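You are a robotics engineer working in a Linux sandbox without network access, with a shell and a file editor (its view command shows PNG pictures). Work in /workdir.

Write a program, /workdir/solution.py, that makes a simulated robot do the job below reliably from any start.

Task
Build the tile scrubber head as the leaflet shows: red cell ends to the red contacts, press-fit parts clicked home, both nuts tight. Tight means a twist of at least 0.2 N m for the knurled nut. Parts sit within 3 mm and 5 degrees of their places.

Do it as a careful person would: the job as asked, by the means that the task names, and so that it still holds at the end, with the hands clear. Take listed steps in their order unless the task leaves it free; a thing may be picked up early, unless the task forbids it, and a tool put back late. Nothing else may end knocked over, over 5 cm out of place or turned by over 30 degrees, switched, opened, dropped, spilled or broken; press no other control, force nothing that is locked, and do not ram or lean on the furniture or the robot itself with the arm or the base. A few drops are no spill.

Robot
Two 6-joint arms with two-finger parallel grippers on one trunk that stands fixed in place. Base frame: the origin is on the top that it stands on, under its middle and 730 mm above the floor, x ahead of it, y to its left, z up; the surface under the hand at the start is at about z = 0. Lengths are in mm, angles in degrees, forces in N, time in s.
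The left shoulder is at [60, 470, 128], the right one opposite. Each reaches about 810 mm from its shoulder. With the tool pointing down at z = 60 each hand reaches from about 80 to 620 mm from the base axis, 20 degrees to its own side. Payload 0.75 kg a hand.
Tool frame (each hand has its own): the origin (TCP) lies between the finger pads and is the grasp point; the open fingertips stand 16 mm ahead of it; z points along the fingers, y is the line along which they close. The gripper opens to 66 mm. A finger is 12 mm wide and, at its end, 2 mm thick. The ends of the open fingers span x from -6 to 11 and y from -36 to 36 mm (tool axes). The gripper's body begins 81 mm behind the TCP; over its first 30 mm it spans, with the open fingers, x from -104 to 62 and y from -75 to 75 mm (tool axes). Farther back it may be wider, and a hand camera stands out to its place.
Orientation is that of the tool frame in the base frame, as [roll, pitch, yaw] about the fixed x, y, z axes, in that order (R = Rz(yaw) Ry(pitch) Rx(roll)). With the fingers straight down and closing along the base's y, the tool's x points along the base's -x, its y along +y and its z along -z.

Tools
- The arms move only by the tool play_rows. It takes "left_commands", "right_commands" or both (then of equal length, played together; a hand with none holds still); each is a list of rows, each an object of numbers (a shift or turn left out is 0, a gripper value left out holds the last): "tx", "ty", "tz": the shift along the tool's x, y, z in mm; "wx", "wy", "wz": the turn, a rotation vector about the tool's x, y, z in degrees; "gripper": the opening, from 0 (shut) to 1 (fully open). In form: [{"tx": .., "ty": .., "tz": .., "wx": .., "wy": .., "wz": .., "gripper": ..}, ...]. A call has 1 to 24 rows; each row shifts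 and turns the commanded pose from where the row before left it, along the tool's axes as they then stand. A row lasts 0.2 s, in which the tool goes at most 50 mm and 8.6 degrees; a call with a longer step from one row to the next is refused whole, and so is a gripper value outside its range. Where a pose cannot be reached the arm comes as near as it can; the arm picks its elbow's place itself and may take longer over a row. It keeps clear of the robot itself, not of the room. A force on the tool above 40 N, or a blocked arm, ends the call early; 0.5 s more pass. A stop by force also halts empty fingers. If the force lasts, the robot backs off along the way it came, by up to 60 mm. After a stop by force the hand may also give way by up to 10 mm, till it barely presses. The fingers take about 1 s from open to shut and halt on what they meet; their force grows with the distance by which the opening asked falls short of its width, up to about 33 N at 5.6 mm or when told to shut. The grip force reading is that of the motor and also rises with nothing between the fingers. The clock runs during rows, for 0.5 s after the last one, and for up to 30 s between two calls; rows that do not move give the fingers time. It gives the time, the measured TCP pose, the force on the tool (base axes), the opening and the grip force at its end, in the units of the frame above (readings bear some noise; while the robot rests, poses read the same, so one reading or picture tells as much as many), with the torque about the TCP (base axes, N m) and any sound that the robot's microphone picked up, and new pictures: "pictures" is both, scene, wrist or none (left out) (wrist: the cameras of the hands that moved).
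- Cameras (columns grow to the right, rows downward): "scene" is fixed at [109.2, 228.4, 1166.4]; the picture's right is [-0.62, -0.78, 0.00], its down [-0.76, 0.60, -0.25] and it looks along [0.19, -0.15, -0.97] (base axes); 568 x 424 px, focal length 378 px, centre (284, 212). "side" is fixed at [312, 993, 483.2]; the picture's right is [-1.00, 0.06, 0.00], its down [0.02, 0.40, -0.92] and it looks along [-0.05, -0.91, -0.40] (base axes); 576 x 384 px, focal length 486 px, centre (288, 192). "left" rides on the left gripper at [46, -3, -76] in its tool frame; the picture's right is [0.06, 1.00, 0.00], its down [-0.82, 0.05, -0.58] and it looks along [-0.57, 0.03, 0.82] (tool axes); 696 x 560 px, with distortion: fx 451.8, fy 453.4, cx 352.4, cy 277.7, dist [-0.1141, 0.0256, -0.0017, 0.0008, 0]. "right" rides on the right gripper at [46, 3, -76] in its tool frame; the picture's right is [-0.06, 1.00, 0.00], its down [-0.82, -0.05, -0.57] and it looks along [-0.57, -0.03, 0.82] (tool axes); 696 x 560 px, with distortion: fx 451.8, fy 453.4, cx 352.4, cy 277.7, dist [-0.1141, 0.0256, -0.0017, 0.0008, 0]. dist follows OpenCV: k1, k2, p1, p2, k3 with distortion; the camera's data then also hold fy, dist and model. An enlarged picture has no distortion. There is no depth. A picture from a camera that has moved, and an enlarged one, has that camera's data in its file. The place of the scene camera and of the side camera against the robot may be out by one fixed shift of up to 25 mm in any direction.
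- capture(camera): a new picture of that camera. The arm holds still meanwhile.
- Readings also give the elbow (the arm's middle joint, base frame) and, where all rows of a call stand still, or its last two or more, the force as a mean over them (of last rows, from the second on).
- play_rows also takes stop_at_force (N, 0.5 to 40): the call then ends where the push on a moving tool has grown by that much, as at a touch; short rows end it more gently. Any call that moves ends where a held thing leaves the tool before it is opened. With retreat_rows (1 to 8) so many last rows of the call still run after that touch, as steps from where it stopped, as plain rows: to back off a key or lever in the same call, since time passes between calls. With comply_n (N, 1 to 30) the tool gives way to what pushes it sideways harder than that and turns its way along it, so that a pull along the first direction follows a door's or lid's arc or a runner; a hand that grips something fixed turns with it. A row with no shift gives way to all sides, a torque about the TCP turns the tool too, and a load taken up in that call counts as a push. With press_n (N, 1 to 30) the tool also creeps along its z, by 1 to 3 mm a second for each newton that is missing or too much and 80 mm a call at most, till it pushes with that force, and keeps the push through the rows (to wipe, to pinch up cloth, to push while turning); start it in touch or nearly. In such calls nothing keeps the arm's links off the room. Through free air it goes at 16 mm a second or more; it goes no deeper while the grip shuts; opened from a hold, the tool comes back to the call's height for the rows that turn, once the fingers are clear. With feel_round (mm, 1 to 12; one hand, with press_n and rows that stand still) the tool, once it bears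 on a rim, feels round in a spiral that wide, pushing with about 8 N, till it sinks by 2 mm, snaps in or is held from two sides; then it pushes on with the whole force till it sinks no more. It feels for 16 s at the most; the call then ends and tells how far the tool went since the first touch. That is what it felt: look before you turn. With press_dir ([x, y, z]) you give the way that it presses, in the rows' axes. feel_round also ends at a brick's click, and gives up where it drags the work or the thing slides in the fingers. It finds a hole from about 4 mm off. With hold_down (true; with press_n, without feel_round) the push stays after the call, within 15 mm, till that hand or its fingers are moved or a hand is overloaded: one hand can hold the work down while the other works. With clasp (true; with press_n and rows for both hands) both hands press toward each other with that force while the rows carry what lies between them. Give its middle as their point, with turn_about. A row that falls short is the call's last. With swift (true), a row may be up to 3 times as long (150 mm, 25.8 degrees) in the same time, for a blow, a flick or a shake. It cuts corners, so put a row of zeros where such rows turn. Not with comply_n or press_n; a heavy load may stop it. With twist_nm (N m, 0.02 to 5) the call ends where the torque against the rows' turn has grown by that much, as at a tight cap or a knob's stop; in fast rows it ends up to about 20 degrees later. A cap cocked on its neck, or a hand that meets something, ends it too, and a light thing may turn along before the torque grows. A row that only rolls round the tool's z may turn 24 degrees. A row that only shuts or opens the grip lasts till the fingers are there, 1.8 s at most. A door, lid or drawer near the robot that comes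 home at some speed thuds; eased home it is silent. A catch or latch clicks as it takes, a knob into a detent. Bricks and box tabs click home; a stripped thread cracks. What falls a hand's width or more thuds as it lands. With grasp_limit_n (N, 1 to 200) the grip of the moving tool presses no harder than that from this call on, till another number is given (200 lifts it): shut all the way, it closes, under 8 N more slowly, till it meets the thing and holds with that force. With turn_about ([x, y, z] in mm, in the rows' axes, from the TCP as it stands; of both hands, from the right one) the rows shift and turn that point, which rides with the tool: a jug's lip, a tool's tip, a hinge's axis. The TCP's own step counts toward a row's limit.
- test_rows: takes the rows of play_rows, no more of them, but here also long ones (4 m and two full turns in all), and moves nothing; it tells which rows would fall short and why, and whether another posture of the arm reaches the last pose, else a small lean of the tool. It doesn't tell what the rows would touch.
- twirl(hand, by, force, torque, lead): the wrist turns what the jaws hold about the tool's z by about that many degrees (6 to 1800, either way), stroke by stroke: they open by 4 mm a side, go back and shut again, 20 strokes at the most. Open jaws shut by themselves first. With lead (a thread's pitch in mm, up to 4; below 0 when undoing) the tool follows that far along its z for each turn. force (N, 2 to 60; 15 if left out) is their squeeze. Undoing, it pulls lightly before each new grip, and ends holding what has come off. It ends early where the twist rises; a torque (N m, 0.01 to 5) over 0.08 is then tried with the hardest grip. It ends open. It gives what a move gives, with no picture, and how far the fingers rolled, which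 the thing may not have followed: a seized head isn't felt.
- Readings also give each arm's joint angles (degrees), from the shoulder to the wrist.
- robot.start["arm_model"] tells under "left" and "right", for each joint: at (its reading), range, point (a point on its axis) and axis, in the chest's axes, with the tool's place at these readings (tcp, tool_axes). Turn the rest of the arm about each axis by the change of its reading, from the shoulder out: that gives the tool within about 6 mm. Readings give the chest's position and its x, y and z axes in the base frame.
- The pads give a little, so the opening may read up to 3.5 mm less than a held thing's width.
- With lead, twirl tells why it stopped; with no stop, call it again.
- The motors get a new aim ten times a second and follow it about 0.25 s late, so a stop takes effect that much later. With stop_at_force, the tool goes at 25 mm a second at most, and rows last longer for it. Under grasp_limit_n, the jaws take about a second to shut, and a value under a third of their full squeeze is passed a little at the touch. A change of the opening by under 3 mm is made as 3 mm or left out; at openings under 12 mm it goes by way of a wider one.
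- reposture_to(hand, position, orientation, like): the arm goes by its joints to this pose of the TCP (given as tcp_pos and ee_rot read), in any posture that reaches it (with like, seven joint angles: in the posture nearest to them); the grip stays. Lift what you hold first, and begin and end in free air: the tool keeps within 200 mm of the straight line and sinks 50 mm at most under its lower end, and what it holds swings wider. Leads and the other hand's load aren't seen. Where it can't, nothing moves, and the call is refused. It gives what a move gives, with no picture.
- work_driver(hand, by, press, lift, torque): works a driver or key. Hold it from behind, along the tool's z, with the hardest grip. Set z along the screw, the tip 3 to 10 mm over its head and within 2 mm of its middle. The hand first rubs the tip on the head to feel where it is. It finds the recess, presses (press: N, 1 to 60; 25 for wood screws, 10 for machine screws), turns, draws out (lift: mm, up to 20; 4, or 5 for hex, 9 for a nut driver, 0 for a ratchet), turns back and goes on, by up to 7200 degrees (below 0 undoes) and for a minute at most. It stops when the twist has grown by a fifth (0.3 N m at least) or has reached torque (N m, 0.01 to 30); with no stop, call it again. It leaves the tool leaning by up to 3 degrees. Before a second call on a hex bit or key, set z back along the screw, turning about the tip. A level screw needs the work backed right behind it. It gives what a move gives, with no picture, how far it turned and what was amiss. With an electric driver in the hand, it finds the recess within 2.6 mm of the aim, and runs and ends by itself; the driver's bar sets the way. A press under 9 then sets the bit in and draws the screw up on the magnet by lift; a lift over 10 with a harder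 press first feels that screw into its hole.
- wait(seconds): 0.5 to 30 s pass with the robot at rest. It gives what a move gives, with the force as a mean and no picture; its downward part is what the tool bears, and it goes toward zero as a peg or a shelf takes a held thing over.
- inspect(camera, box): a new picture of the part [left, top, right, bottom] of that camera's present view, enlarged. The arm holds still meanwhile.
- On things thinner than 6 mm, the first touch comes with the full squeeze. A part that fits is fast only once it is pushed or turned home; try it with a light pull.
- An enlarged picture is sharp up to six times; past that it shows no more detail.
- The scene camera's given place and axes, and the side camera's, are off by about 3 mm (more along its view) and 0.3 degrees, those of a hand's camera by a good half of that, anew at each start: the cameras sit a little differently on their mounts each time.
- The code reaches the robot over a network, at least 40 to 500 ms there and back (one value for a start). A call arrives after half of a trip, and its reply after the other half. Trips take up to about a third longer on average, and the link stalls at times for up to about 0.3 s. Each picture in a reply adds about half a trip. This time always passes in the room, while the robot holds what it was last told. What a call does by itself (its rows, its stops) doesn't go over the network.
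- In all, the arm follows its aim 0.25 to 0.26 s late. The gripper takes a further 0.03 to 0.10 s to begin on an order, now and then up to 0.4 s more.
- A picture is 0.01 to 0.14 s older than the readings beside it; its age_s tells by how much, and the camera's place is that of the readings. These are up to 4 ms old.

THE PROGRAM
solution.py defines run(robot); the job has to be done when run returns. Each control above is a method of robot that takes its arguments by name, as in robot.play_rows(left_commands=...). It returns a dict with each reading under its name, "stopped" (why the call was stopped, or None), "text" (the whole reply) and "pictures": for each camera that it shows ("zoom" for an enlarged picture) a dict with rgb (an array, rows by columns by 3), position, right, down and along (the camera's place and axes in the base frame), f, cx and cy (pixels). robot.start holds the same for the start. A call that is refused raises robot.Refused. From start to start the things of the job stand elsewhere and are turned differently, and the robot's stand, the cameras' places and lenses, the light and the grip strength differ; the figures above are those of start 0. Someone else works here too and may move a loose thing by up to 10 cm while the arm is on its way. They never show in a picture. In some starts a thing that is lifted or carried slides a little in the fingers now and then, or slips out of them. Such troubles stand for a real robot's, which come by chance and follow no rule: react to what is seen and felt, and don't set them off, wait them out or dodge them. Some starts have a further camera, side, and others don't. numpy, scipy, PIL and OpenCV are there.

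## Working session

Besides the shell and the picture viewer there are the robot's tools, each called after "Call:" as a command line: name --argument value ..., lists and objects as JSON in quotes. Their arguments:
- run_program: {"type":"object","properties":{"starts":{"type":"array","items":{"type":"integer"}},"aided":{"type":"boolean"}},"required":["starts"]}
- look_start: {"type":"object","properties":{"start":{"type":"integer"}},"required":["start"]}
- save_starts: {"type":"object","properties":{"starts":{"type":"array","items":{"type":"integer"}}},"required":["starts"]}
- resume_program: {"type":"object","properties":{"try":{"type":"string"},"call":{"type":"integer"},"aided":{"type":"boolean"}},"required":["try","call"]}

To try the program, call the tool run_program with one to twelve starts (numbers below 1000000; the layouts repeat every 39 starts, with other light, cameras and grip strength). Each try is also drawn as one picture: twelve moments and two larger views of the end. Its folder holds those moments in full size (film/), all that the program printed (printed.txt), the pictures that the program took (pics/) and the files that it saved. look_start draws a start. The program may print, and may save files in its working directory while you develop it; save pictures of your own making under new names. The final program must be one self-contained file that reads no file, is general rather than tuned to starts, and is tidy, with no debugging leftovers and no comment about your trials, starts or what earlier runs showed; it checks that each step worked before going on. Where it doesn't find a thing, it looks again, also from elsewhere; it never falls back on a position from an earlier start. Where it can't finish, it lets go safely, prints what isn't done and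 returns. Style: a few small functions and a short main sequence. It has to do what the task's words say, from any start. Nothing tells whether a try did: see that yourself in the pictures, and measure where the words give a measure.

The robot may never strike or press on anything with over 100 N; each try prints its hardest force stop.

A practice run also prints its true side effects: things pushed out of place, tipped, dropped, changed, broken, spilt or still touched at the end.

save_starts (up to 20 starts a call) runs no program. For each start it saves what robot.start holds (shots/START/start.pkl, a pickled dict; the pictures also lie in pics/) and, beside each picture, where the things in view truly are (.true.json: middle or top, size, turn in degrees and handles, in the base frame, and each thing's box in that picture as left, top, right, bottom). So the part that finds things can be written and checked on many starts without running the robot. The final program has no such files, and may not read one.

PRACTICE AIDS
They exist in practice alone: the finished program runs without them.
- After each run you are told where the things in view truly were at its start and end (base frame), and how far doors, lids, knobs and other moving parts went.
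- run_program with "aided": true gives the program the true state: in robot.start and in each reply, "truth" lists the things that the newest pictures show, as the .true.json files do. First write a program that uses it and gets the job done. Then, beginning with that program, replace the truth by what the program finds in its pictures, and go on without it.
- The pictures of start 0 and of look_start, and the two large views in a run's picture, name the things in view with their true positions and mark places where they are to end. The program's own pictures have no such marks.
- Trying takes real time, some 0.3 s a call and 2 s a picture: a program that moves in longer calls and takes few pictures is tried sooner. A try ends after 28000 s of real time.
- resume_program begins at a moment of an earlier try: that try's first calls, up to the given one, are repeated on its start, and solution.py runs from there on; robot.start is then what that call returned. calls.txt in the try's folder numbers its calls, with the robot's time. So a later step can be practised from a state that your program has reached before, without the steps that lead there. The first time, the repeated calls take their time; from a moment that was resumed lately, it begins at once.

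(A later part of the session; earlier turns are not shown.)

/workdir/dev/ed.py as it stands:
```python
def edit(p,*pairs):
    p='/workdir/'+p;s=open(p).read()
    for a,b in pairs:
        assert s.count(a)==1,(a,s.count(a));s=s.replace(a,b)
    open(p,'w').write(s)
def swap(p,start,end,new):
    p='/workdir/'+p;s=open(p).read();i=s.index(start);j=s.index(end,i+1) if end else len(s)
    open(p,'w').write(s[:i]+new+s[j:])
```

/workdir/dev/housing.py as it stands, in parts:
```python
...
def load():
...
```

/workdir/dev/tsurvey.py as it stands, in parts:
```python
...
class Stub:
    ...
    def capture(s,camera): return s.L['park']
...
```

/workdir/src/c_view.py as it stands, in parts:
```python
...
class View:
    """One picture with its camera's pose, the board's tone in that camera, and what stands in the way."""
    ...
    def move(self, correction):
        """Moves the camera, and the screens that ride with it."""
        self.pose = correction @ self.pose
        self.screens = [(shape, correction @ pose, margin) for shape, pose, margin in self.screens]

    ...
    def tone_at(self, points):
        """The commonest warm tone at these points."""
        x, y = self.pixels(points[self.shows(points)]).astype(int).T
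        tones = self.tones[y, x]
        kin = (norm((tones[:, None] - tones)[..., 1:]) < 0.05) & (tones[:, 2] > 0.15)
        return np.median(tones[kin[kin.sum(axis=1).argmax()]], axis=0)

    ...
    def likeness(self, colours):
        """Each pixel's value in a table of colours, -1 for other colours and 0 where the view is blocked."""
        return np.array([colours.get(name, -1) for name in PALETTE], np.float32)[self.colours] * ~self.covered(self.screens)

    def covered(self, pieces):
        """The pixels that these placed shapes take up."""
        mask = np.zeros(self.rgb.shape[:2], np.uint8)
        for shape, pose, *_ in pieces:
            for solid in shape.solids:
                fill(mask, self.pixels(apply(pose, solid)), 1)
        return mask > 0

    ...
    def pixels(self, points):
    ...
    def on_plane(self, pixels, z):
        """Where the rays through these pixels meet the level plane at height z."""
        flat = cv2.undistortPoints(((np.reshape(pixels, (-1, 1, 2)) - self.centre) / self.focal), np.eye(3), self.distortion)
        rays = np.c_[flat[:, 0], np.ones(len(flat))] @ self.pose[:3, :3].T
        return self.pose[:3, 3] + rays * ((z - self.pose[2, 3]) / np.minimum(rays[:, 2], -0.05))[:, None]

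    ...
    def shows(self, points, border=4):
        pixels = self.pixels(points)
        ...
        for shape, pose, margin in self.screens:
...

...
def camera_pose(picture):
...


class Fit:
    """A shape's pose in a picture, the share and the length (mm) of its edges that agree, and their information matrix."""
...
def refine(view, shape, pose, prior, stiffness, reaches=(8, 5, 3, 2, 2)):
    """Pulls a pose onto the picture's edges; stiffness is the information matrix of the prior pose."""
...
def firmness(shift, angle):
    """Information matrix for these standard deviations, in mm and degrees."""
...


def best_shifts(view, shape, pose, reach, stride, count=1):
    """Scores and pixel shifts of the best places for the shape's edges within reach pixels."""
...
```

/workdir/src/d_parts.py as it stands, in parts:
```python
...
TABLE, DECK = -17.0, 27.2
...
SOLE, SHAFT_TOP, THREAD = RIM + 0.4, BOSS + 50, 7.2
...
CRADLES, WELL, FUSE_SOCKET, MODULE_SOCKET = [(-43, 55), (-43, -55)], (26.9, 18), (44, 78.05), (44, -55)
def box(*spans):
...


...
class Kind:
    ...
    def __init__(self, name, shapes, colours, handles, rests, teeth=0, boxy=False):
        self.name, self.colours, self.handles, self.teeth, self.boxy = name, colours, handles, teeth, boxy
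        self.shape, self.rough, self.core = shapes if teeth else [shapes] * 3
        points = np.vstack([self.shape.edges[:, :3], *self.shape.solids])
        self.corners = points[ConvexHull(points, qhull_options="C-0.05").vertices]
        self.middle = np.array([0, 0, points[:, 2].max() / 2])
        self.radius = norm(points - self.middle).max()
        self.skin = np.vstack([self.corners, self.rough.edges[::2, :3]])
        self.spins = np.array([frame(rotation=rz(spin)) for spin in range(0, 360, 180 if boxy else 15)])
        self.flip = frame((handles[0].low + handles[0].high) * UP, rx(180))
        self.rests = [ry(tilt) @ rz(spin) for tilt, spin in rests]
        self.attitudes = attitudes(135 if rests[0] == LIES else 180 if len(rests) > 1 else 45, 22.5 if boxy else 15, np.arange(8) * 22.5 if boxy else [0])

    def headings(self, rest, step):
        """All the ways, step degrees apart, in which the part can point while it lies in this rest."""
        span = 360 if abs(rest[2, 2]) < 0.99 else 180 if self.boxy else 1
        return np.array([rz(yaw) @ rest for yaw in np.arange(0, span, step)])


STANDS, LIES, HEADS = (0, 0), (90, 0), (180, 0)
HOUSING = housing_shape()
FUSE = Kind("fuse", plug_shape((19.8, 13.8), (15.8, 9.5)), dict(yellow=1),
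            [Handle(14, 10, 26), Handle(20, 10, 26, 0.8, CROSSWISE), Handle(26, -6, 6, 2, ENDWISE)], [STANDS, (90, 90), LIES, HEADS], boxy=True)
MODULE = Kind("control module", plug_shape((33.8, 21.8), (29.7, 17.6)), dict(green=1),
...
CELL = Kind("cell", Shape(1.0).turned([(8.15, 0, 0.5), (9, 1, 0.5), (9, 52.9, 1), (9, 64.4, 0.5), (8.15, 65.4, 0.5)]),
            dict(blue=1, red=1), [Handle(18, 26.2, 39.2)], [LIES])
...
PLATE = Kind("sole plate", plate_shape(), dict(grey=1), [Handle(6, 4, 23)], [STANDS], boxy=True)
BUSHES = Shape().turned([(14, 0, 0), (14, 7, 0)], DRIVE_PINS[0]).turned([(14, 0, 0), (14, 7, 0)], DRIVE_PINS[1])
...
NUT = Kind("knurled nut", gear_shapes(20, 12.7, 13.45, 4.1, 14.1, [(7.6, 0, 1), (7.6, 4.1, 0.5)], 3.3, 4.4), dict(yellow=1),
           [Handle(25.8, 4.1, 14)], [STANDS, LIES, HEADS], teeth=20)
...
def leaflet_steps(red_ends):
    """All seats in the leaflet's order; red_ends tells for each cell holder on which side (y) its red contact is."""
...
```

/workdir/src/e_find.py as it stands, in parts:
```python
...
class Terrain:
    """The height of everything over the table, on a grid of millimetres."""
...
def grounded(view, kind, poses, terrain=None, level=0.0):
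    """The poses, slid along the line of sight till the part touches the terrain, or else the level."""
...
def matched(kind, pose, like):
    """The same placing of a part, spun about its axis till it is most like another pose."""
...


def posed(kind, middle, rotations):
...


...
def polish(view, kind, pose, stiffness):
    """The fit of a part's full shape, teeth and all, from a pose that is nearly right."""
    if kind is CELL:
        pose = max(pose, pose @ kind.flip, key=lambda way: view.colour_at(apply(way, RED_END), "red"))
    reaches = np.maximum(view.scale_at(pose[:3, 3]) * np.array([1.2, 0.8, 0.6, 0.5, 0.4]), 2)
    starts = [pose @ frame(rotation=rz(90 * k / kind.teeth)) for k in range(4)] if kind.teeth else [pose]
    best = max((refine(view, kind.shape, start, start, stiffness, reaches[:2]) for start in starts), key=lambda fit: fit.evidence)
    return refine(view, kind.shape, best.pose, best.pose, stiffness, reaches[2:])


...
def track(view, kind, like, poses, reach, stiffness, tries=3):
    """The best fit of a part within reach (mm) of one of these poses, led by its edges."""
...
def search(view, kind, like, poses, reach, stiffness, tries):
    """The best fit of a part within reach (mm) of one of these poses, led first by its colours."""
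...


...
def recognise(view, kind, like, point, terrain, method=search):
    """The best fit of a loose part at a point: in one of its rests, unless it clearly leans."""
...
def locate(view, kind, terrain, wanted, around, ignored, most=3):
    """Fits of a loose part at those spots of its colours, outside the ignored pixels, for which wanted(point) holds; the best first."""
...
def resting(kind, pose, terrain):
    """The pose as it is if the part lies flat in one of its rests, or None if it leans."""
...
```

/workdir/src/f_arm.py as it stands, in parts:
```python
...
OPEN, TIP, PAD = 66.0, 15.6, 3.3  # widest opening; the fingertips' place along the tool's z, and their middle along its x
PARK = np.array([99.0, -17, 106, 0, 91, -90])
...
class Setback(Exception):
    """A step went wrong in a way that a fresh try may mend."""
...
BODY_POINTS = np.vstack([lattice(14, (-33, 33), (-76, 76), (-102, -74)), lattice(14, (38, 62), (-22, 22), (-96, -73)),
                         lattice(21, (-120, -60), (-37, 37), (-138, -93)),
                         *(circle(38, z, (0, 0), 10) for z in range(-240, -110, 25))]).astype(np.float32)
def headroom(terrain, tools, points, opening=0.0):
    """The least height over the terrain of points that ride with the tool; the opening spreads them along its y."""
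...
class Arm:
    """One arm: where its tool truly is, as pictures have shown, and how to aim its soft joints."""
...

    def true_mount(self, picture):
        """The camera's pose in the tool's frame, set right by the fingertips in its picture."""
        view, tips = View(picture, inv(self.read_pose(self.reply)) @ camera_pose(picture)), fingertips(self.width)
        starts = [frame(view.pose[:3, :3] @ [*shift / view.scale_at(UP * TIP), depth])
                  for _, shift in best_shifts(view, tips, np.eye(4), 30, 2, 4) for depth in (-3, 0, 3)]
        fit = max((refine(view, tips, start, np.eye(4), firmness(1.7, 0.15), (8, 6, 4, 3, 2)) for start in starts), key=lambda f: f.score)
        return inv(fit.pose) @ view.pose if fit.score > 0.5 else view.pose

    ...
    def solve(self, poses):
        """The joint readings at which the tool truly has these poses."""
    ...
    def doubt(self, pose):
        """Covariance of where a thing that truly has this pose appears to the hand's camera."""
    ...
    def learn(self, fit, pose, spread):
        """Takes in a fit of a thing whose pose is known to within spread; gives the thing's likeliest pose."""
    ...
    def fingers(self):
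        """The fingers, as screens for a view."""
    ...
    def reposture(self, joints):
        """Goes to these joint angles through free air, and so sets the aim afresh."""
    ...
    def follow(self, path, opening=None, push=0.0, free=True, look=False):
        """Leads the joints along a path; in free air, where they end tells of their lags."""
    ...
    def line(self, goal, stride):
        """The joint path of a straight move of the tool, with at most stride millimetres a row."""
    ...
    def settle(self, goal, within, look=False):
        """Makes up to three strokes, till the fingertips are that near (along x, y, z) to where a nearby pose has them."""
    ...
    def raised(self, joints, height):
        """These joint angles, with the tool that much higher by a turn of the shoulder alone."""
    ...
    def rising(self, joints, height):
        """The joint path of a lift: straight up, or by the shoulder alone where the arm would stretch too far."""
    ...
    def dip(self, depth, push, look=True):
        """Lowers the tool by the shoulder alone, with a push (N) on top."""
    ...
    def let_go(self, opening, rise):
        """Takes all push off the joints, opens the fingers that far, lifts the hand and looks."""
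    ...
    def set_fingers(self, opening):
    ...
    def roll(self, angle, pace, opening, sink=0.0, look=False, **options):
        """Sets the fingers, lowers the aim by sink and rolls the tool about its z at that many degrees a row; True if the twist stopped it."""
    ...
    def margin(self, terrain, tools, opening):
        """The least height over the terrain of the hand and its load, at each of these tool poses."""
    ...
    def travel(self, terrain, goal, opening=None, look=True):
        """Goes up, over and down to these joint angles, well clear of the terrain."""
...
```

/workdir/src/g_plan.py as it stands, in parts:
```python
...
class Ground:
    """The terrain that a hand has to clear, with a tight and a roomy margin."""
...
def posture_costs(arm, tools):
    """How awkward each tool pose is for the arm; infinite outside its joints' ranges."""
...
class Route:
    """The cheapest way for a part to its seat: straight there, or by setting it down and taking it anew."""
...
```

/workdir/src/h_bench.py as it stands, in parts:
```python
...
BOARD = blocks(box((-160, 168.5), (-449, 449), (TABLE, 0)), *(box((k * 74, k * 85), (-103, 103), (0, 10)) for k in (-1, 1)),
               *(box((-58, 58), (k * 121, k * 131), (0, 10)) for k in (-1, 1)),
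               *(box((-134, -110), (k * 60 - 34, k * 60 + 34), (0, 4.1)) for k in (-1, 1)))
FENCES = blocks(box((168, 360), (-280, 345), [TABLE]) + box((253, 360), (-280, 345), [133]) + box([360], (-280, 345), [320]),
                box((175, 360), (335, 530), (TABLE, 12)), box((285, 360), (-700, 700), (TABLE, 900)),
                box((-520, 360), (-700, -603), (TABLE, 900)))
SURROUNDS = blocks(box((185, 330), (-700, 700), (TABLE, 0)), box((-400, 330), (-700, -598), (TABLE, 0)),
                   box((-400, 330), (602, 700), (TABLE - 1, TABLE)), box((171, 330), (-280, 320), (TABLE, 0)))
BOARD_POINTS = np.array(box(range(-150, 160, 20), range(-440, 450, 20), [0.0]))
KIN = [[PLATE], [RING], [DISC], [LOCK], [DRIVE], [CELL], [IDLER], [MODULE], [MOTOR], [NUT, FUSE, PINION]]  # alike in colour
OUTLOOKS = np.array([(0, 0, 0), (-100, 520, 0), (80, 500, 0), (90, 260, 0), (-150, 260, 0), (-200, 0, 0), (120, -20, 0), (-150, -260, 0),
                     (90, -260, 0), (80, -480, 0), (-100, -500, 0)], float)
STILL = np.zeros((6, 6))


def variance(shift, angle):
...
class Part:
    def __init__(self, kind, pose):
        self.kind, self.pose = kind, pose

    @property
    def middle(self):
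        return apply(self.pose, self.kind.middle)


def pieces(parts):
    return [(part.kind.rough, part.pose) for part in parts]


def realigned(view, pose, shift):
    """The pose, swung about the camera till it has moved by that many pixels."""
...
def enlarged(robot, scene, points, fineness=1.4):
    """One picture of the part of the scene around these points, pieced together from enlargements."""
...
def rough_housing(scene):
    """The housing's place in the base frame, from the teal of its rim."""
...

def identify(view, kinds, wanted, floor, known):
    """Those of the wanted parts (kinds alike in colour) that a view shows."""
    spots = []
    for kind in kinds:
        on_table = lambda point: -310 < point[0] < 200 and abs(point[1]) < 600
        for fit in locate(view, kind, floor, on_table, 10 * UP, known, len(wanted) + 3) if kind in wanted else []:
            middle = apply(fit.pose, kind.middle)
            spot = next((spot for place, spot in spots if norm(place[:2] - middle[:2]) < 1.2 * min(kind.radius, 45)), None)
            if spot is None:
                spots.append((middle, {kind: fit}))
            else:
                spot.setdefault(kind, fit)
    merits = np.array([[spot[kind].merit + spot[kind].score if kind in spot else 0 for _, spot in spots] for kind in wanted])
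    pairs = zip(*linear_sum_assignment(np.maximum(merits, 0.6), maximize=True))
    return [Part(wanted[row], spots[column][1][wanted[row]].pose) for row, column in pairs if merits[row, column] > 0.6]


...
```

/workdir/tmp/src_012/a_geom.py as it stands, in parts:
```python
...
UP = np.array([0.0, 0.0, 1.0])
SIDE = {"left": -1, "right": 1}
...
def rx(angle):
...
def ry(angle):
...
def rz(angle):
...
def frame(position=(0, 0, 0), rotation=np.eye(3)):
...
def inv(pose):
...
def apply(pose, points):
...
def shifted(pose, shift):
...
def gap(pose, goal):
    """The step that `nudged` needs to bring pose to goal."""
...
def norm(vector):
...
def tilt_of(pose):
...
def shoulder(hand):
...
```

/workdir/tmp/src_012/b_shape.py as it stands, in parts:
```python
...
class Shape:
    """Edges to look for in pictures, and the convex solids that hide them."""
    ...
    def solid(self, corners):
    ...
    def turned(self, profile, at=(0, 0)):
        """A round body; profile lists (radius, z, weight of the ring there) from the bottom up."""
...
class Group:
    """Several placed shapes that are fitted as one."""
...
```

```bash
cd /workdir && python3 - <<'E'
exec(open('/workdir/dev/ed.py').read())
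edit('src/d_parts.py',
('''        self.flip = frame((handles[0].low + handles[0].high) * UP, rx(180))
''',''),
('''        return np.array([rz(yaw) @ rest for yaw in np.arange(0, span, step)])
''','''        return np.array([rz(yaw) @ rest for yaw in np.arange(0, span, step)])

    def flipped(self, pose, width=0.0):
        """The pose, turned end for end about the handle that is nearest to this width."""
        handle = min(self.handles, key=lambda handle: abs(handle.width - width))
        return pose @ handle.pose @ frame((handle.low + handle.high) * UP, rx(180)) @ inv(handle.pose)
'''))
edit('src/e_find.py',('pose @ kind.flip,','kind.flipped(pose),'))
swap('src/h_bench.py','def identify(',None,'''def identify(view, kinds, wanted, floor, around, ignored, phantoms):
    """Those of the wanted parts (kinds alike in colour) that a view shows; a look that proved false before counts for less."""
    spots, on_table = [], lambda point: -310 < point[0] < 200 and abs(point[1]) < 600
    for kind in filter(wanted.count, kinds):
        for fit in locate(view, kind, floor, on_table, around, ignored, len(wanted) + 3):
            middle = apply(fit.pose, kind.middle)
            fit.merit -= (fit.score < 0.3) + 0.4 * sum(part.kind is kind and norm(part.middle - middle) < 25 for part in phantoms)
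            spot = next((spot for place, spot in spots if norm(place[:2] - middle[:2]) < 1.2 * min(kind.radius, 45)), None)
            if spot is None:
                spots.append((middle, {kind: fit}))
            else:
                spot.setdefault(kind, fit)
    merits = np.array([[spot[kind].merit if kind in spot else 0 for _, spot in spots] for kind in wanted])
    pairs = zip(*linear_sum_assignment(np.maximum(merits, 0.6), maximize=True))
    return [Part(wanted[row], spots[column][1][wanted[row]].pose) for row, column in pairs if merits[row, column] > 0.6]


def heading_to(arm, point):
    """The turn about the vertical that points from the arm's shoulder to a point."""
    return rz(math.degrees(math.atan2(*(point + arm.origin - shoulder(arm.hand))[1::-1])))


class Bench:
    """The arms, the housing with what is fitted to it, and the loose parts."""

    def __init__(self, robot):
        self.robot, self.arms = robot, [Arm(robot, hand) for hand in SIDE]
        self.seats, self.loose, self.phantoms, self.tones = [], [], [], {}
        self.busy = self.origin = self.scene = self.scene_pose = self.first_tones = None
        self.last_setback = np.zeros(3)

    @property
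    def fitted(self):
        return [seat.part for seat in self.seats if seat.part]

    def assembly(self, without=None):
        return Group([(HOUSING, np.eye(4)), *((part.kind.core, part.pose) for part in self.fitted if part is not without)])

    def floor(self, parts=None):
        """What a loose part can lie on, or all that is fixed together with these parts."""
        parts = [part for part in self.loose if part.kind is PLATE] if parts is None else parts
        return Terrain([(BOARD, np.eye(4)), *self.assembly().pieces, *pieces(parts)])

    def grounds(self, without=None):
        """For each arm, all that it has to clear."""
        common = Terrain([(FENCES, np.eye(4))], self.floor([part for part in self.loose if part is not without]))
        grounds = {}
        for arm in self.arms:
            at = shoulder(arm.hand)[:2]
            robot = Shape().turned([(42, 0, 0), (42, 900, 0)]).turned([(100, 0, 0), (100, 22, 0), (70, 22, 0), (70, 175, 0)], at)
            robot.solid(box((-200, 100), (arm.side * 110, arm.side * 700), (0, 600)))
            grounds[arm] = Ground(Terrain([(robot, frame(-self.origin))], common))
        return grounds

    def use(self, arm):
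        """Parks the other arm, or both. A stop upsets the aims of both arms, so after one both start afresh from there."""
        astray = any(each.astray for each in self.arms)
        if self.busy and (astray or self.busy is not arm):
            self.busy.travel(self.grounds()[self.busy].roomy, PARK, look=False)
        for each in self.arms * astray:
            each.reposture(PARK)
        self.busy = arm

    # -- the scene camera

    def scene_view(self, points):
        return View(enlarged(self.robot, self.scene, points), self.scene_pose, board=self.tones.get("scene"))

    def find_housing(self):
        """Sets the world's origin, and reads the order of the cells from the red contacts; gives a view of the whole bench."""
        picture = self.robot.capture(camera="scene")["pictures"]["scene"]
        self.scene_pose = inv(rough_housing(View(picture))) @ camera_pose(picture)
        self.scene = View(picture, self.scene_pose)
        view = self.scene_view(BENCH_POINTS)
        starts = [frame(view.on_plane(view.pixels(np.zeros(3)) + shift, 0)[0]) for _, shift in best_shifts(view, HOUSING, np.eye(4), 60, 3, 3)]
        fit = max((refine(view, HOUSING, start, start, firmness(25, (0.3, 0.3, 3)), (6, 4, 3, 2, 2, 2)) for start in starts), key=lambda f: f.score)
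        if fit.score < 0.35:
            raise Setback("the housing is not to be seen")
        self.scene_pose = view.pose = inv(fit.pose) @ view.pose
        self.origin = np.r_[(camera_pose(picture) @ inv(view.pose))[:2, 3], -TABLE]
        for arm in self.arms:
            arm.origin = self.origin
        self.first_tones, view.board = view.tones, self.tones.setdefault("scene", view.tone_at(BOARD_POINTS))
        contacts = view.pixels(np.array([[[(x + dx, y + end * 35.2, DECK + 16.6) for dx in range(-5, 6)] for end in (-1, 1)] for x, y in CRADLES]))
        redness = view.tones[(*np.moveaxis(contacts.round().astype(int), -1, 0)[::-1], 1)].mean(axis=2)
        self.seats = leaflet_steps(2 * redness.argmax(axis=1) - 1)
        return view

    def survey(self):
        """Parks the arms and finds anew all loose parts, but for those known to lie in the housing."""
        self.use(None)
        view, place = self.scene_view(BENCH_POINTS) if self.seats else self.find_housing(), np.eye(4)
        fit = refine(view, self.assembly(), place, place, firmness((1.5, 1.5, 0.1), (0.02, 0.02, 0.5)), (4, 3, 2, 2))
        if fit.score > 0.35:
            self.scene_pose = view.pose = inv(fit.pose) @ view.pose
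        stand = Shape().turned([(125, 0, 0), (125, 70, 0)])
        stands = [(stand, frame(shoulder(hand) * (1, 1, 0) - self.origin)) for hand in SIDE]
        changed = cv2.dilate(np.uint8(norm(cv2.blur(view.tones - self.first_tones, (7, 7))) > 0.25), np.ones((11, 11))) > 0
        self.loose = [part for part in self.loose if part.in_housing]
        self.spot_parts(view, KIN, 10 * UP, view.covered([*stands, (SURROUNDS, place)]) | view.covered([(HOUSING, place)]) & ~changed)

    def watch(self, arm):
        """Learns where the arm truly is from its load in the scene camera's picture."""
        kind, pose = arm.load.kind, arm.tool() @ arm.hold
        view = self.scene_view(apply(pose, 1.15 * kind.corners))
        view.screens = [(Shape().turned([(50, -400, 0), (50, 0, 0)]), arm.tool(), 0)]
        stiffness = np.linalg.inv(arm.doubt(pose) + variance(0.3, 0.2))
        starts = [pose, *(realigned(view, pose, shift) for _, shift in best_shifts(view, kind.shape, pose, 12, 2, 2))]
        fit = max((refine(view, kind.shape, start, pose, stiffness, (5, 3, 2, 2)) for start in starts), key=lambda fit: fit.evidence)
        if fit.score < 0.25:
            raise Setback("the scene camera does not show the part in the hand")
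        arm.learn(Fit(pose, information=fit.information), fit.pose, STILL)

    def missing(self, kinds):
        have = collections.Counter(part.kind for part in self.loose + self.fitted)
        return list((collections.Counter(seat.kind for seat in self.seats if seat.kind in kinds) - have).elements())

    def spot_parts(self, view, groups, around, ignored):
        """Adds those missing parts of these groups that the view shows outside the ignored pixels."""
        for kinds in filter(self.missing, groups):
            floor, tray = self.floor(), PLATE.rough if "grey" in kinds[0].colours else BUSHES
            taken = view.covered((tray if part.kind is PLATE else part.kind.rough, part.pose) for part in self.loose + self.fitted)
            for part in identify(view, kinds, self.missing(kinds), floor, around, ignored | taken, self.phantoms):
                flat = resting(part.kind, part.pose, floor)
                if flat is None:
                    part.pose = grounded(view, part.kind, part.pose[None], floor)[0]
                else:
                    flat, level = posed(part.kind, part.middle, flat[None, :3, :3]), apply(flat, part.kind.corners)[:, 2].min()
                    part.pose = grounded(view, part.kind, flat, level=level)[0]
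                self.loose.append(part)

    # -- the hands' cameras

    def hand_view(self, arm):
        view = View(arm.picture(), arm.tool() @ arm.mount, arm.fingers(), self.tones.get(arm.hand))
        if arm.load:
            view.screens.append((arm.load.kind.rough, arm.tool() @ arm.hold, 2.5))
        return view

    def register(self, arm, view, without=None):
        """Learns where the arm truly is from the assembly in its picture; False if that is not to be seen."""
        assembly, place = self.assembly(without), np.eye(4)
        stiffness = np.linalg.inv(arm.doubt(place))
        fit = refine(view, assembly, place, place, stiffness, (10, 6, 4, 3, 2))
        for reach in (24, 72):
            if fit.score < 0.55:
                starts = [realigned(view, place, shift) for _, shift in best_shifts(view, assembly, place, reach, 4, 3)]
                fits = [refine(view, assembly, start, place, stiffness, (16, 12, 8, 8, 5, 3, 2)) for start in starts]
                fit = max([fit, *fits], key=lambda fit: fit.evidence - 3 * gap(place, fit.pose) @ stiffness @ gap(place, fit.pose))
        if fit.score < 0.4 or fit.evidence < 15:
            return False
        before = arm.tool()
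        arm.learn(fit, place, STILL)
        view.move(arm.tool() @ inv(before))
        return True

    def calibrate(self, arm):
        """Shows the housing to a hand's camera from several sides."""
        self.use(arm)
        ground, seen = self.grounds()[arm], 0
        for x, y, tilt, lean, spin in ((-50, 70, 15, 0, 0), (-10, 60, 15, 20, 70), (-50, 40, 15, -20, -70), (-70, 90, 10, 0, 20)):
            point = np.array([x, -arm.side * y, 170])
            arm.travel(ground.roomy, arm.solve(frame(point, heading_to(arm, point) @ rx(lean) @ ry(180 - tilt) @ rz(spin))), OPEN)
            view = self.hand_view(arm)
            if self.register(arm, view):
                self.tones.setdefault(arm.hand, view.tone_at(BOARD_POINTS))
                seen += 1
            if seen == 3:
                return
        if not seen:
            raise Setback(f"the {arm.hand} hand does not see the housing")

    def overlook(self, point, distance):
        """Points a hand's camera at a place from that far above; gives the arm."""
        options = []
        for arm, ground in self.grounds().items():
            cameras = [frame(point, heading_to(arm, point) @ ry(180 - tilt) @ rz(90)) @ frame(-distance * UP) for tilt in range(-10, 50, 5)]
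            tools = np.array(cameras) @ inv(arm.mount)
            costs = posture_costs(arm, tools) + 5 * tools[:, 2, :3] @ arm.mount[:3, 2] + 99 * (arm.margin(ground.roomy, tools, OPEN) < 20)
            options.append((costs.min() + (arm is not self.busy), arm, ground, tools[costs.argmin()]))
        cost, arm, ground, tool = min(options, key=lambda option: option[0])
        if cost > 50:
            return self.overlook(0.9 * point, distance + 10)
        self.use(arm)
        arm.travel(ground.roomy, arm.solve(tool), OPEN)
        return arm

    def find(self, kind):
        """Sees to it that the loose parts of this kind are known, if need be by looking all over the bench."""
        kinds = next(kinds for kinds in KIN if kind in kinds)
        if self.missing([kind]) and self.busy or kind is PLATE and self.busy:
            self.survey()
        for point in [self.last_setback, *OUTLOOKS]:
            if self.missing([kind]):
                view = self.hand_view(self.overlook(point, 280))
                self.loose = [part for part in self.loose if not (part.kind in kinds and view.shows(part.middle[None], 110)[0])]
                self.spot_parts(view, [kinds], apply(view.pose, 280 * UP), False)
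        if not any(part.kind is kind for part in self.loose):
            raise Setback("the part is nowhere to be seen")

    def sight(self, arm, part, thorough):
        """Measures a loose part anew with a hand's camera; False if it is not there."""
        kind, view = part.kind, self.hand_view(arm)
        others = [other for other in self.loose if other is not part]
        floor, like = self.floor([other for other in others if other.kind is PLATE]), view.likeness(kind.colours)
        if part.in_housing:
            self.register(arm, view)
            view.screens.append((self.assembly(), np.eye(4), -0.3))
        fits = [track(view, kind, like, part.pose[None], 12 if thorough else 6, firmness(3, 3))]
        best = lambda: max(fits, key=lambda fit: fit.merit + (fit.score > SEEN))
        if thorough:
            fits.append(recognise(view, kind, like, part.middle, floor))
        if thorough and best().score < 0.55:
            fits.append(recognise(view, kind, like, part.middle, floor, track))
        if thorough and best().score < SEEN:
            kindred = [other for other in others + self.fitted if any(kind in kinds and other.kind in kinds for kinds in KIN)]
            fits += locate(view, kind, floor, lambda point: norm(point - part.middle) < 130, part.middle, view.covered(pieces(kindred)))
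        if best().score < SEEN:
            return False
        part.pose = best().pose
        flat = None if part.in_housing else resting(kind, part.pose, floor)
        if flat is not None:
            spread = variance((10, 10, 0.4), (0.3, 0.3, 10))
            part.pose = arm.learn(refine(view, kind.shape, part.pose, flat, np.linalg.inv(arm.doubt(flat) + spread), (3, 2)), flat, spread)
        return True
''')
edit('src/h_bench.py',
('''STILL = np.zeros((6, 6))
''','''STILL = np.zeros((6, 6))
SEEN = 0.42  # the share of its edges from which on a part counts as seen
'''),
('''KIN = [[''','''BENCH_POINTS = np.array(box(range(-310, 211, 20), range(-600, 601, 20), [5.0]))
KIN = [['''),
('''        return apply(self.pose, self.kind.middle)
''','''        return apply(self.pose, self.kind.middle)

    @property
    def in_housing(self):
        return (np.abs(self.middle[:2]) < (73, 120)).all()
'''))
E
cat > src/i_work.py <<'E'
# ---------------------------------------------------------------- taking a part

def turned_spread(rotation, shift, angle):
    """Information matrix for standard deviations that are given along turned axes."""
    axes = np.kron(np.eye(2), rotation[:3, :3])
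    return axes @ firmness(shift, angle) @ axes.T


def standing_off(arm, tool, ground):
    """A pose from which the hand's camera overlooks the place of a grip."""
    tools = np.array([shifted(tool, up * UP - back * tool[:3, 2]) for up, back in ((25, 45), (50, 15), (10, 45), (42, 0), (30, 0))])
    costs = posture_costs(arm, tools).clip(0, 50) + np.arange(len(tools)) + 60 * (headroom(ground.roomy, tools, BODY_POINTS) < 6)
    return tools[costs.argmin()]


def approach(bench, part, route):
    """Brings a hand over a loose part and measures it; gives the arm, the grip's pose and its width."""
    cost, arm, tool, width = route.pick(part.pose)
    for loyalty in (3, 100, 100):
        if np.isfinite(cost):
            bench.use(arm)
            ground = bench.grounds()[arm]
            arm.travel(ground.roomy, arm.solve(standing_off(arm, tool, ground)), OPEN)
            if not bench.sight(arm, part, thorough=True):
                bench.phantoms.append(part)
                bench.loose.remove(part)
                raise Setback("the part is not where it was seen")
            cost, arm, tool, width = route.pick(part.pose, (arm, tool), loyalty)
        if arm is bench.busy and np.isfinite(cost):
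            return arm, tool, width
    raise Setback("no hand can take the part where it lies")


def pick(bench, part, route):
    """Takes a loose part; gives the arm that holds it."""
    arm, tool, width = approach(bench, part, route)
    before = part.pose
    rise = np.clip(apply(before, part.kind.corners)[:, 2].max() + 3 - apply(tool, (PAD, 0, TIP))[2], 9, 24)
    arm.travel(bench.grounds()[arm].roomy, arm.solve(shifted(tool, rise * UP)), min(width + 22, OPEN))
    if not bench.sight(arm, part, thorough=False):
        raise Setback("the part has moved")
    tool = matched(part.kind, part.pose, before) @ inv(before) @ tool
    arm.set_fingers(width + 10)
    arm.settle(shifted(tool, rise * UP), (3.5, 3, 20))
    arm.follow(arm.line(tool, 8))
    arm.settle(tool, (2.2, 2.2, 1.7))
    arm.set_fingers(0)
    if not width - 4.5 < arm.width < width + 7:
        raise Setback("the fingers missed the part")
    hold = inv(arm.tool()) @ part.pose
    arm.load, arm.source, arm.hold = part, arm.tool(), shifted(hold, (0, (inv(tool) @ part.pose)[1, 3] - hold[1, 3], 0))
    bench.loose.remove(part)
    arm.follow(arm.rising(arm.joints, 22), free=False, look=True)
    check_way_round(arm, bench.hand_view(arm))
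    return arm


def check_hold(arm, view, doubt, screens=()):
    """Measures how the part sits in the fingers; doubt is about how far (mm) it may have slid."""
    kind, tool = arm.load.kind, arm.tool()
    view.screens = arm.fingers() + list(screens)
    pose, stiffness = tool @ arm.hold, turned_spread(tool, (doubt, 0.4 * doubt, doubt), (doubt, 3 * doubt, 1.5 * doubt))
    fit = polish(view, kind, pose, stiffness)
    if fit.score < 0.5:
        pivot = tool @ frame((PAD, 0, TIP - 6))
        swung = np.array([pivot @ frame(rotation=ry(angle)) @ inv(pivot) @ pose for angle in sorted(range(-48, 49, 6), key=abs)])
        wider = search(view, kind, view.likeness(kind.colours), swung, 8.0, turned_spread(tool, (3, 1, 3), (2, 6, 4)), 5)
        fit = max(fit, wider, key=lambda fit: fit.evidence)
    if fit.score > 0.3:
        arm.hold = inv(tool) @ matched(kind, fit.pose, pose)
    return fit


def check_way_round(arm, view):
    """Measures the hold on a part just taken, and turns it end for end if that is clearly more like the picture."""
    kind, fit = arm.load.kind, check_hold(arm, view, 1.5)
    if len(kind.rests) > 1:
        other = polish(view, kind, kind.flipped(arm.tool() @ arm.hold, arm.width), firmness(1, 2))
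        if other.evidence > 1.2 * max(fit.evidence, 0) + 4:
            arm.hold = inv(arm.tool()) @ other.pose


def set_down(bench, arm, placing):
    """Lays the part in the hand down at this pose."""
    part = arm.load
    arm.travel(bench.grounds()[arm].roomy, arm.solve(shifted(placing, 12 * UP) @ inv(arm.hold)))
    check_hold(arm, bench.hand_view(arm), 0.7)
    arm.follow(arm.line(shifted(placing, -2 * UP) @ inv(arm.hold), 3), push=3, free=False)
    part.pose = placing
    bench.loose.append(part)
    arm.let_go(arm.width + 14, 20)


def put_back(bench, arm):
    """Lays the part in the hand down where it was taken, however it has slid since."""
    placing, corners = arm.source @ arm.hold, arm.load.kind.corners
    overhang = apply(arm.load.pose, corners)[:, 2].min() - apply(placing, corners)[:, 2].min()
    set_down(bench, arm, shifted(placing, max(overhang, 0) * UP))


def free_spot(bench):
    """A place on the table, before the board, with the most room round it."""
    spots = np.array(box([-212], range(-120, 121, 30), [TABLE]))
    crowd = [sum(norm(part.middle - spot) < part.kind.radius + 90 for part in bench.loose) + abs(abs(spot[1]) - 60) / 1e3 for spot in spots]
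    return spots[np.argmin(crowd)]


# ---------------------------------------------------------------- seating a part

def measure(bench, arm, placing):
    """How far the part in the hand is from a placing in the assembly, from fresh pictures. The plate blinds the hand's camera."""
    view, kind = bench.hand_view(arm), arm.load.kind
    if kind is not PLATE:
        bench.register(arm, view)
    check_hold(arm, view, 0.7, [(bench.assembly(), np.eye(4), -0.3)])
    if kind is PLATE:
        bench.watch(arm)
    return apply(arm.tool() @ arm.hold - placing, kind.middle)


def line_up(bench, arm, seat, mouth):
    """Holds the part so that a dip of the arm brings it into the mouth of its seat; gives its height over the mouth."""
    kind, foot = seat.kind, frame(seat.kind.middle * (seat.kind is CELL))
    arm.travel(bench.grounds()[arm].roomy, arm.raised(arm.solve(mouth @ inv(arm.hold)), 12))
    for attempt in range(8):
        height = measure(bench, arm, mouth)[2]
        landing = arm.tool(arm.raised(arm.joints, -height)) @ arm.hold
        miss = gap(landing @ foot, matched(kind, mouth, landing) @ foot)
        if norm(miss[3:]) > 12:
            raise Setback("the part has swung in the fingers")
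        askew = math.radians(0.45 * kind.radius * abs(miss[5]) + min(0.4 * kind.radius, 14) * norm(miss[3:5]))
        if norm(miss[:2]) + askew < seat.play + 0.15 * attempt and -1.5 < height < 14:
            return height
        hover = arm.tool(arm.raised(arm.solve(mouth @ inv(arm.hold)), 5))
        arm.stroke(hover, (arm.hold @ foot)[:3, 3], min(1.3, 40 / kind.radius), look=True)
    raise Setback("the part does not come to rest over its seat")


def wiggle(arm, placing, radius, push):
    """Leads the part round a small circle about a nearby placing while the arm pushes down."""
    goal = placing @ inv(arm.hold)
    circuit = [shifted(goal, radius * np.array([math.cos(angle), math.sin(angle), 0])) for angle in np.arange(9) * math.pi / 3]
    arm.follow(arm.solve(np.array([*circuit, goal])), push=push, free=False, look=True)


def enter(bench, arm, seat, placing):
    """Brings the part in the hand into the mouth of its seat; gives its height over the seat."""
    mouth, way = shifted(placing, seat.depth * UP), min(seat.depth, 8)
    entered = lambda miss: miss[2] < -3 or seat.clicks and (miss[2] < -1.5 or norm(miss[:2]) < seat.play or arm.clicked)
    for radius in (1.2, 1.8, 2.4):
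        arm.dip(line_up(bench, arm, seat, mouth) + way, 2)
        miss = measure(bench, arm, mouth)
        if not entered(miss):
            wiggle(arm, shifted(mouth, -way * UP), radius, 2)
            miss = measure(bench, arm, mouth)
        if entered(miss):
            return miss[2] + seat.depth
        arm.let_go(None, 12)
    raise Setback("the part does not go into its seat")


def press_home(bench, arm, seat, placing, height):
    """Slides the part down its seat and, if it is a press fit, pushes till it clicks."""
    enough = 2 + 4 * seat.clicks
    for _ in range(math.ceil(height / 10) + 1):
        if height > enough and not arm.clicked:
            goal = shifted(placing, max(height - 12, -1) * UP)
            arm.follow(arm.line(goal @ inv(arm.hold), 4), push=4, free=False, look=True)
            last, height = height, measure(bench, arm, placing)[2]
            if height > max(last - 2, enough) and not seat.clicks:
                wiggle(arm, goal, 1.2, 6)
                height = measure(bench, arm, placing)[2]
    for push in (9, 15, 21, 27, 33, 38) * seat.clicks:
        if not arm.clicked:
            arm.dip(1, push)
            height = measure(bench, arm, placing)[2]
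    if not arm.clicked and height > 3:
        raise Setback("the part does not go home")


def seen_at(bench, arm, seat, heights):
    """The part that the hand's picture shows at about one of these heights over its seat, or None."""
    view, kind = bench.hand_view(arm), seat.kind
    poses = [shifted(seat.pose, height * UP) for height in heights]
    view.screens += [(kind.rough, pose, 2.0) for pose in (poses[0], poses[-1])]
    bench.register(arm, view, seat.part)
    view.screens = [*arm.fingers(), (bench.assembly(seat.part), np.eye(4), -0.3)]
    fit = max((polish(view, kind, pose, firmness((0.5, 0.5, 1.5), (2, 2, 1))) for pose in poses), key=lambda fit: fit.evidence)
    return Part(kind, matched(kind, fit.pose, seat.pose)) if fit.score > 0.3 else None


def confirm(bench, arm, seat):
    """Looks whether a part sits home in the seat; one that is stuck on the way counts as loose."""
    part = seen_at(bench, arm, seat, np.arange(0, seat.depth + 2, 2.5))
    if part:
        miss = gap(seat.pose, part.pose)
        bench.loose = [other for other in bench.loose if norm(other.middle - part.middle) > 12]
        if miss[2] < (6 if seat.kind is PLATE else 3) and norm(miss[3:]) < 4.5:
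            seat.part = Part(seat.kind, seat.pose)
        else:
            bench.loose.append(part)


def insert(bench, arm, seat, placing):
    """Brings the part in the hand to its seat, lets go and checks that it stays there. What has clicked is never pulled at."""
    part, arm.sounds, seat.tried = arm.load, "", True
    try:
        press_home(bench, arm, seat, placing, enter(bench, arm, seat, placing))
    except Setback:
        if not arm.clicked:
            raise
    if arm.clicked:
        part.pose, seat.part = seat.pose, part
    else:
        part.pose = arm.tool() @ arm.hold
        bench.loose.append(part)
    arm.let_go(arm.width + 7, 25)
    if not seat.part:
        confirm(bench, arm, seat)
    if not seat.part:
        raise Setback("the part did not stay in its seat")


def bring(bench, seat):
    """Takes a part of the seat's kind, sets it down and takes it anew till it is held the right way, and seats it."""
    arm = bench.busy if bench.busy and bench.busy.load else None
    if not arm:
        bench.find(seat.kind)
    part = arm.load if arm else min((part for part in bench.loose if part.kind is seat.kind), key=lambda part: norm(part.middle - seat.pose[:3, 3]))
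    route = Route(seat, bench.grounds(part), free_spot(bench))
    for _ in range(5):
        arm = arm if arm and arm.load else pick(bench, part, route)
        placing, final = route.place(arm)
        if final:
            return insert(bench, arm, seat, placing)
        set_down(bench, arm, placing)
    raise Setback("the part could not be turned the right way up")


# ---------------------------------------------------------------- screwing a nut down

def astride(arm, seat, height, stroke, offset=0.0):
    """The most upright joint angles at which the fingers straddle a nut this high over its seat, rolled back by half a stroke."""
    tip = apply(seat.pose, (0, 0, 4 + 0.6 * height))
    tools = [frame(tip, heading_to(arm, tip) @ ry(180 - tilt)) @ frame((-offset, 0, -TIP)) for tilt in range(20)]
    tool = tools[np.argmax(arm.solve(np.array(tools))[:, 2] > 35)]
    return np.r_[arm.solve(tool)[:5], -stroke / 2 * arm.side]


def nut_height(bench, arm, seat):
    """How high the nut is over its seat, which is where the thread takes it."""
    height = seat.part.pose[2, 3] - seat.pose[2, 3]
    part = seen_at(bench, arm, seat, np.arange(-THREAD, height + 2, 1.5))
    if not part:
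        seat.part = None
        raise Setback("the nut is not on its stud")
    seat.part.pose = shifted(seat.pose, (part.pose - seat.pose)[2, 3] * UP)
    return (part.pose - seat.pose)[2, 3]


def straddle(bench, arm, seat, stroke, offset=0.0):
    """Lowers the open fingers round the nut."""
    bench.use(arm)
    height = seat.part.pose[2, 3] - seat.pose[2, 3]
    arm.travel(bench.grounds()[arm].roomy, arm.raised(astride(arm, seat, height, stroke, offset), 15), 36)
    start = arm.tool(astride(arm, seat, nut_height(bench, arm, seat) + 2, stroke, offset))
    arm.stroke(start)
    arm.settle(start, (1.2, 1.2, 2.5))


def run_down(bench, arm, seat):
    """Turns the nut, in long quick strokes at first and in short slow ones at the end, till the twist rises."""
    for _ in range(18):
        height = nut_height(bench, arm, seat)
        quick = height > 1.8 - THREAD
        stroke, pace, squeeze, twist = (300, 24, 12, 0.15) if quick else (126, 6, 200, 0.27)
        back = -stroke / 2 - arm.side * arm.aim[5]
        if abs(back) > 1:
            arm.roll(back, 24, 36)
        sink = np.clip(apply(arm.tool() - arm.tool(astride(arm, seat, height - 1, 0)), (0, 0, TIP))[2], 0, 1.5)
        if arm.roll(stroke, pace, 0, sink, grasp_limit_n=squeeze, twist_nm=twist):
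            return
        arm.roll(-stroke, 24, 36, look=True, grasp_limit_n=200)
    raise Setback("the nut does not run down")


def screw_down(bench, seat):
    """Runs the nut down its stud; a second, slow turn with a fresh grip proves it tight."""
    arm = max(bench.arms, key=lambda arm: tilt_of(arm.tool(astride(arm, seat, 0, 0))) + 2 * (arm is bench.busy))
    for _ in range(4):
        straddle(bench, arm, seat, 300)
        run_down(bench, arm, seat)
        arm.let_go(36, 25)
        if nut_height(bench, arm, seat) < 1.5 - THREAD:
            straddle(bench, arm, seat, 42, PAD)
            tight = arm.roll(42, 2, 0, grasp_limit_n=200, twist_nm=0.3) and arm.width > 23
            arm.let_go(36, 25)
            if tight:
                return
    raise Setback("the nut does not get tight")
E
cat > src/z_main.py <<'E'
# ---------------------------------------------------------------- the job

def fit_part(bench, seat):
    """Does one step of the leaflet."""
    if seat.tried and not seat.part and not (bench.busy and bench.busy.load):
        confirm(bench, bench.overlook(seat.pose[:3, 3], 170), seat)
    if not seat.part:
        bring(bench, seat)
    if seat.kind is NUT:
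        screw_down(bench, seat)


def recover(bench, keep):
    """After a setback, lifts the busy hand clear. Unless it is to keep a part that it holds, it lets go and the bench is looked over anew."""
    arm = bench.busy
    if arm:
        bench.last_setback = arm.tool()[:3, 3] * (1, 1, 0)
        arm.let_go(None if arm.load else arm.width + 8, 45)
        bench.use(arm)
        if arm.load and keep:
            return
        if arm.load:
            put_back(bench, arm)
    bench.survey()


def withdraw(bench):
    """Parks both arms, with nothing in their hands."""
    if bench.busy and bench.busy.load:
        raise Setback("a part is still in the hand")
    bench.use(None)


def persist(bench, step, *details, tries=6):
    """Does a step, and after a setback tries it again; False if it never works."""
    for attempt in range(tries):
        try:
            if attempt:
                recover(bench, keep=attempt % 2)
            step(bench, *details)
            return True
        except (Setback, bench.robot.Refused, ValueError, IndexError, cv2.error) as trouble:
            print(f"Setback: {trouble}")
    return False


def run(robot):
    bench = Bench(robot)
    ready = persist(bench, Bench.survey) and all(persist(bench, Bench.calibrate, arm) for arm in bench.arms)
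    undone = list(itertools.dropwhile(lambda seat: ready and persist(bench, fit_part, seat), bench.seats))
    persist(bench, withdraw)
    if undone or not ready:
        print("Not done:", ", ".join(seat.kind.name for seat in undone) or "the whole job")
    else:
        print("All parts are fitted and both nuts are tight.")
E
python3 - <<'E'
exec(open('/workdir/dev/ed.py').read())
edit('src/f_arm.py',('''    def true_mount(self''','''    @property
    def clicked(self):
        """Whether something has clicked home, and not come out again, since the sounds were last cleared."""
        return self.sounds.rfind("snap") > self.sounds.rfind("pop")

    def true_mount(self'''))
E
```

```text
(no output)
```

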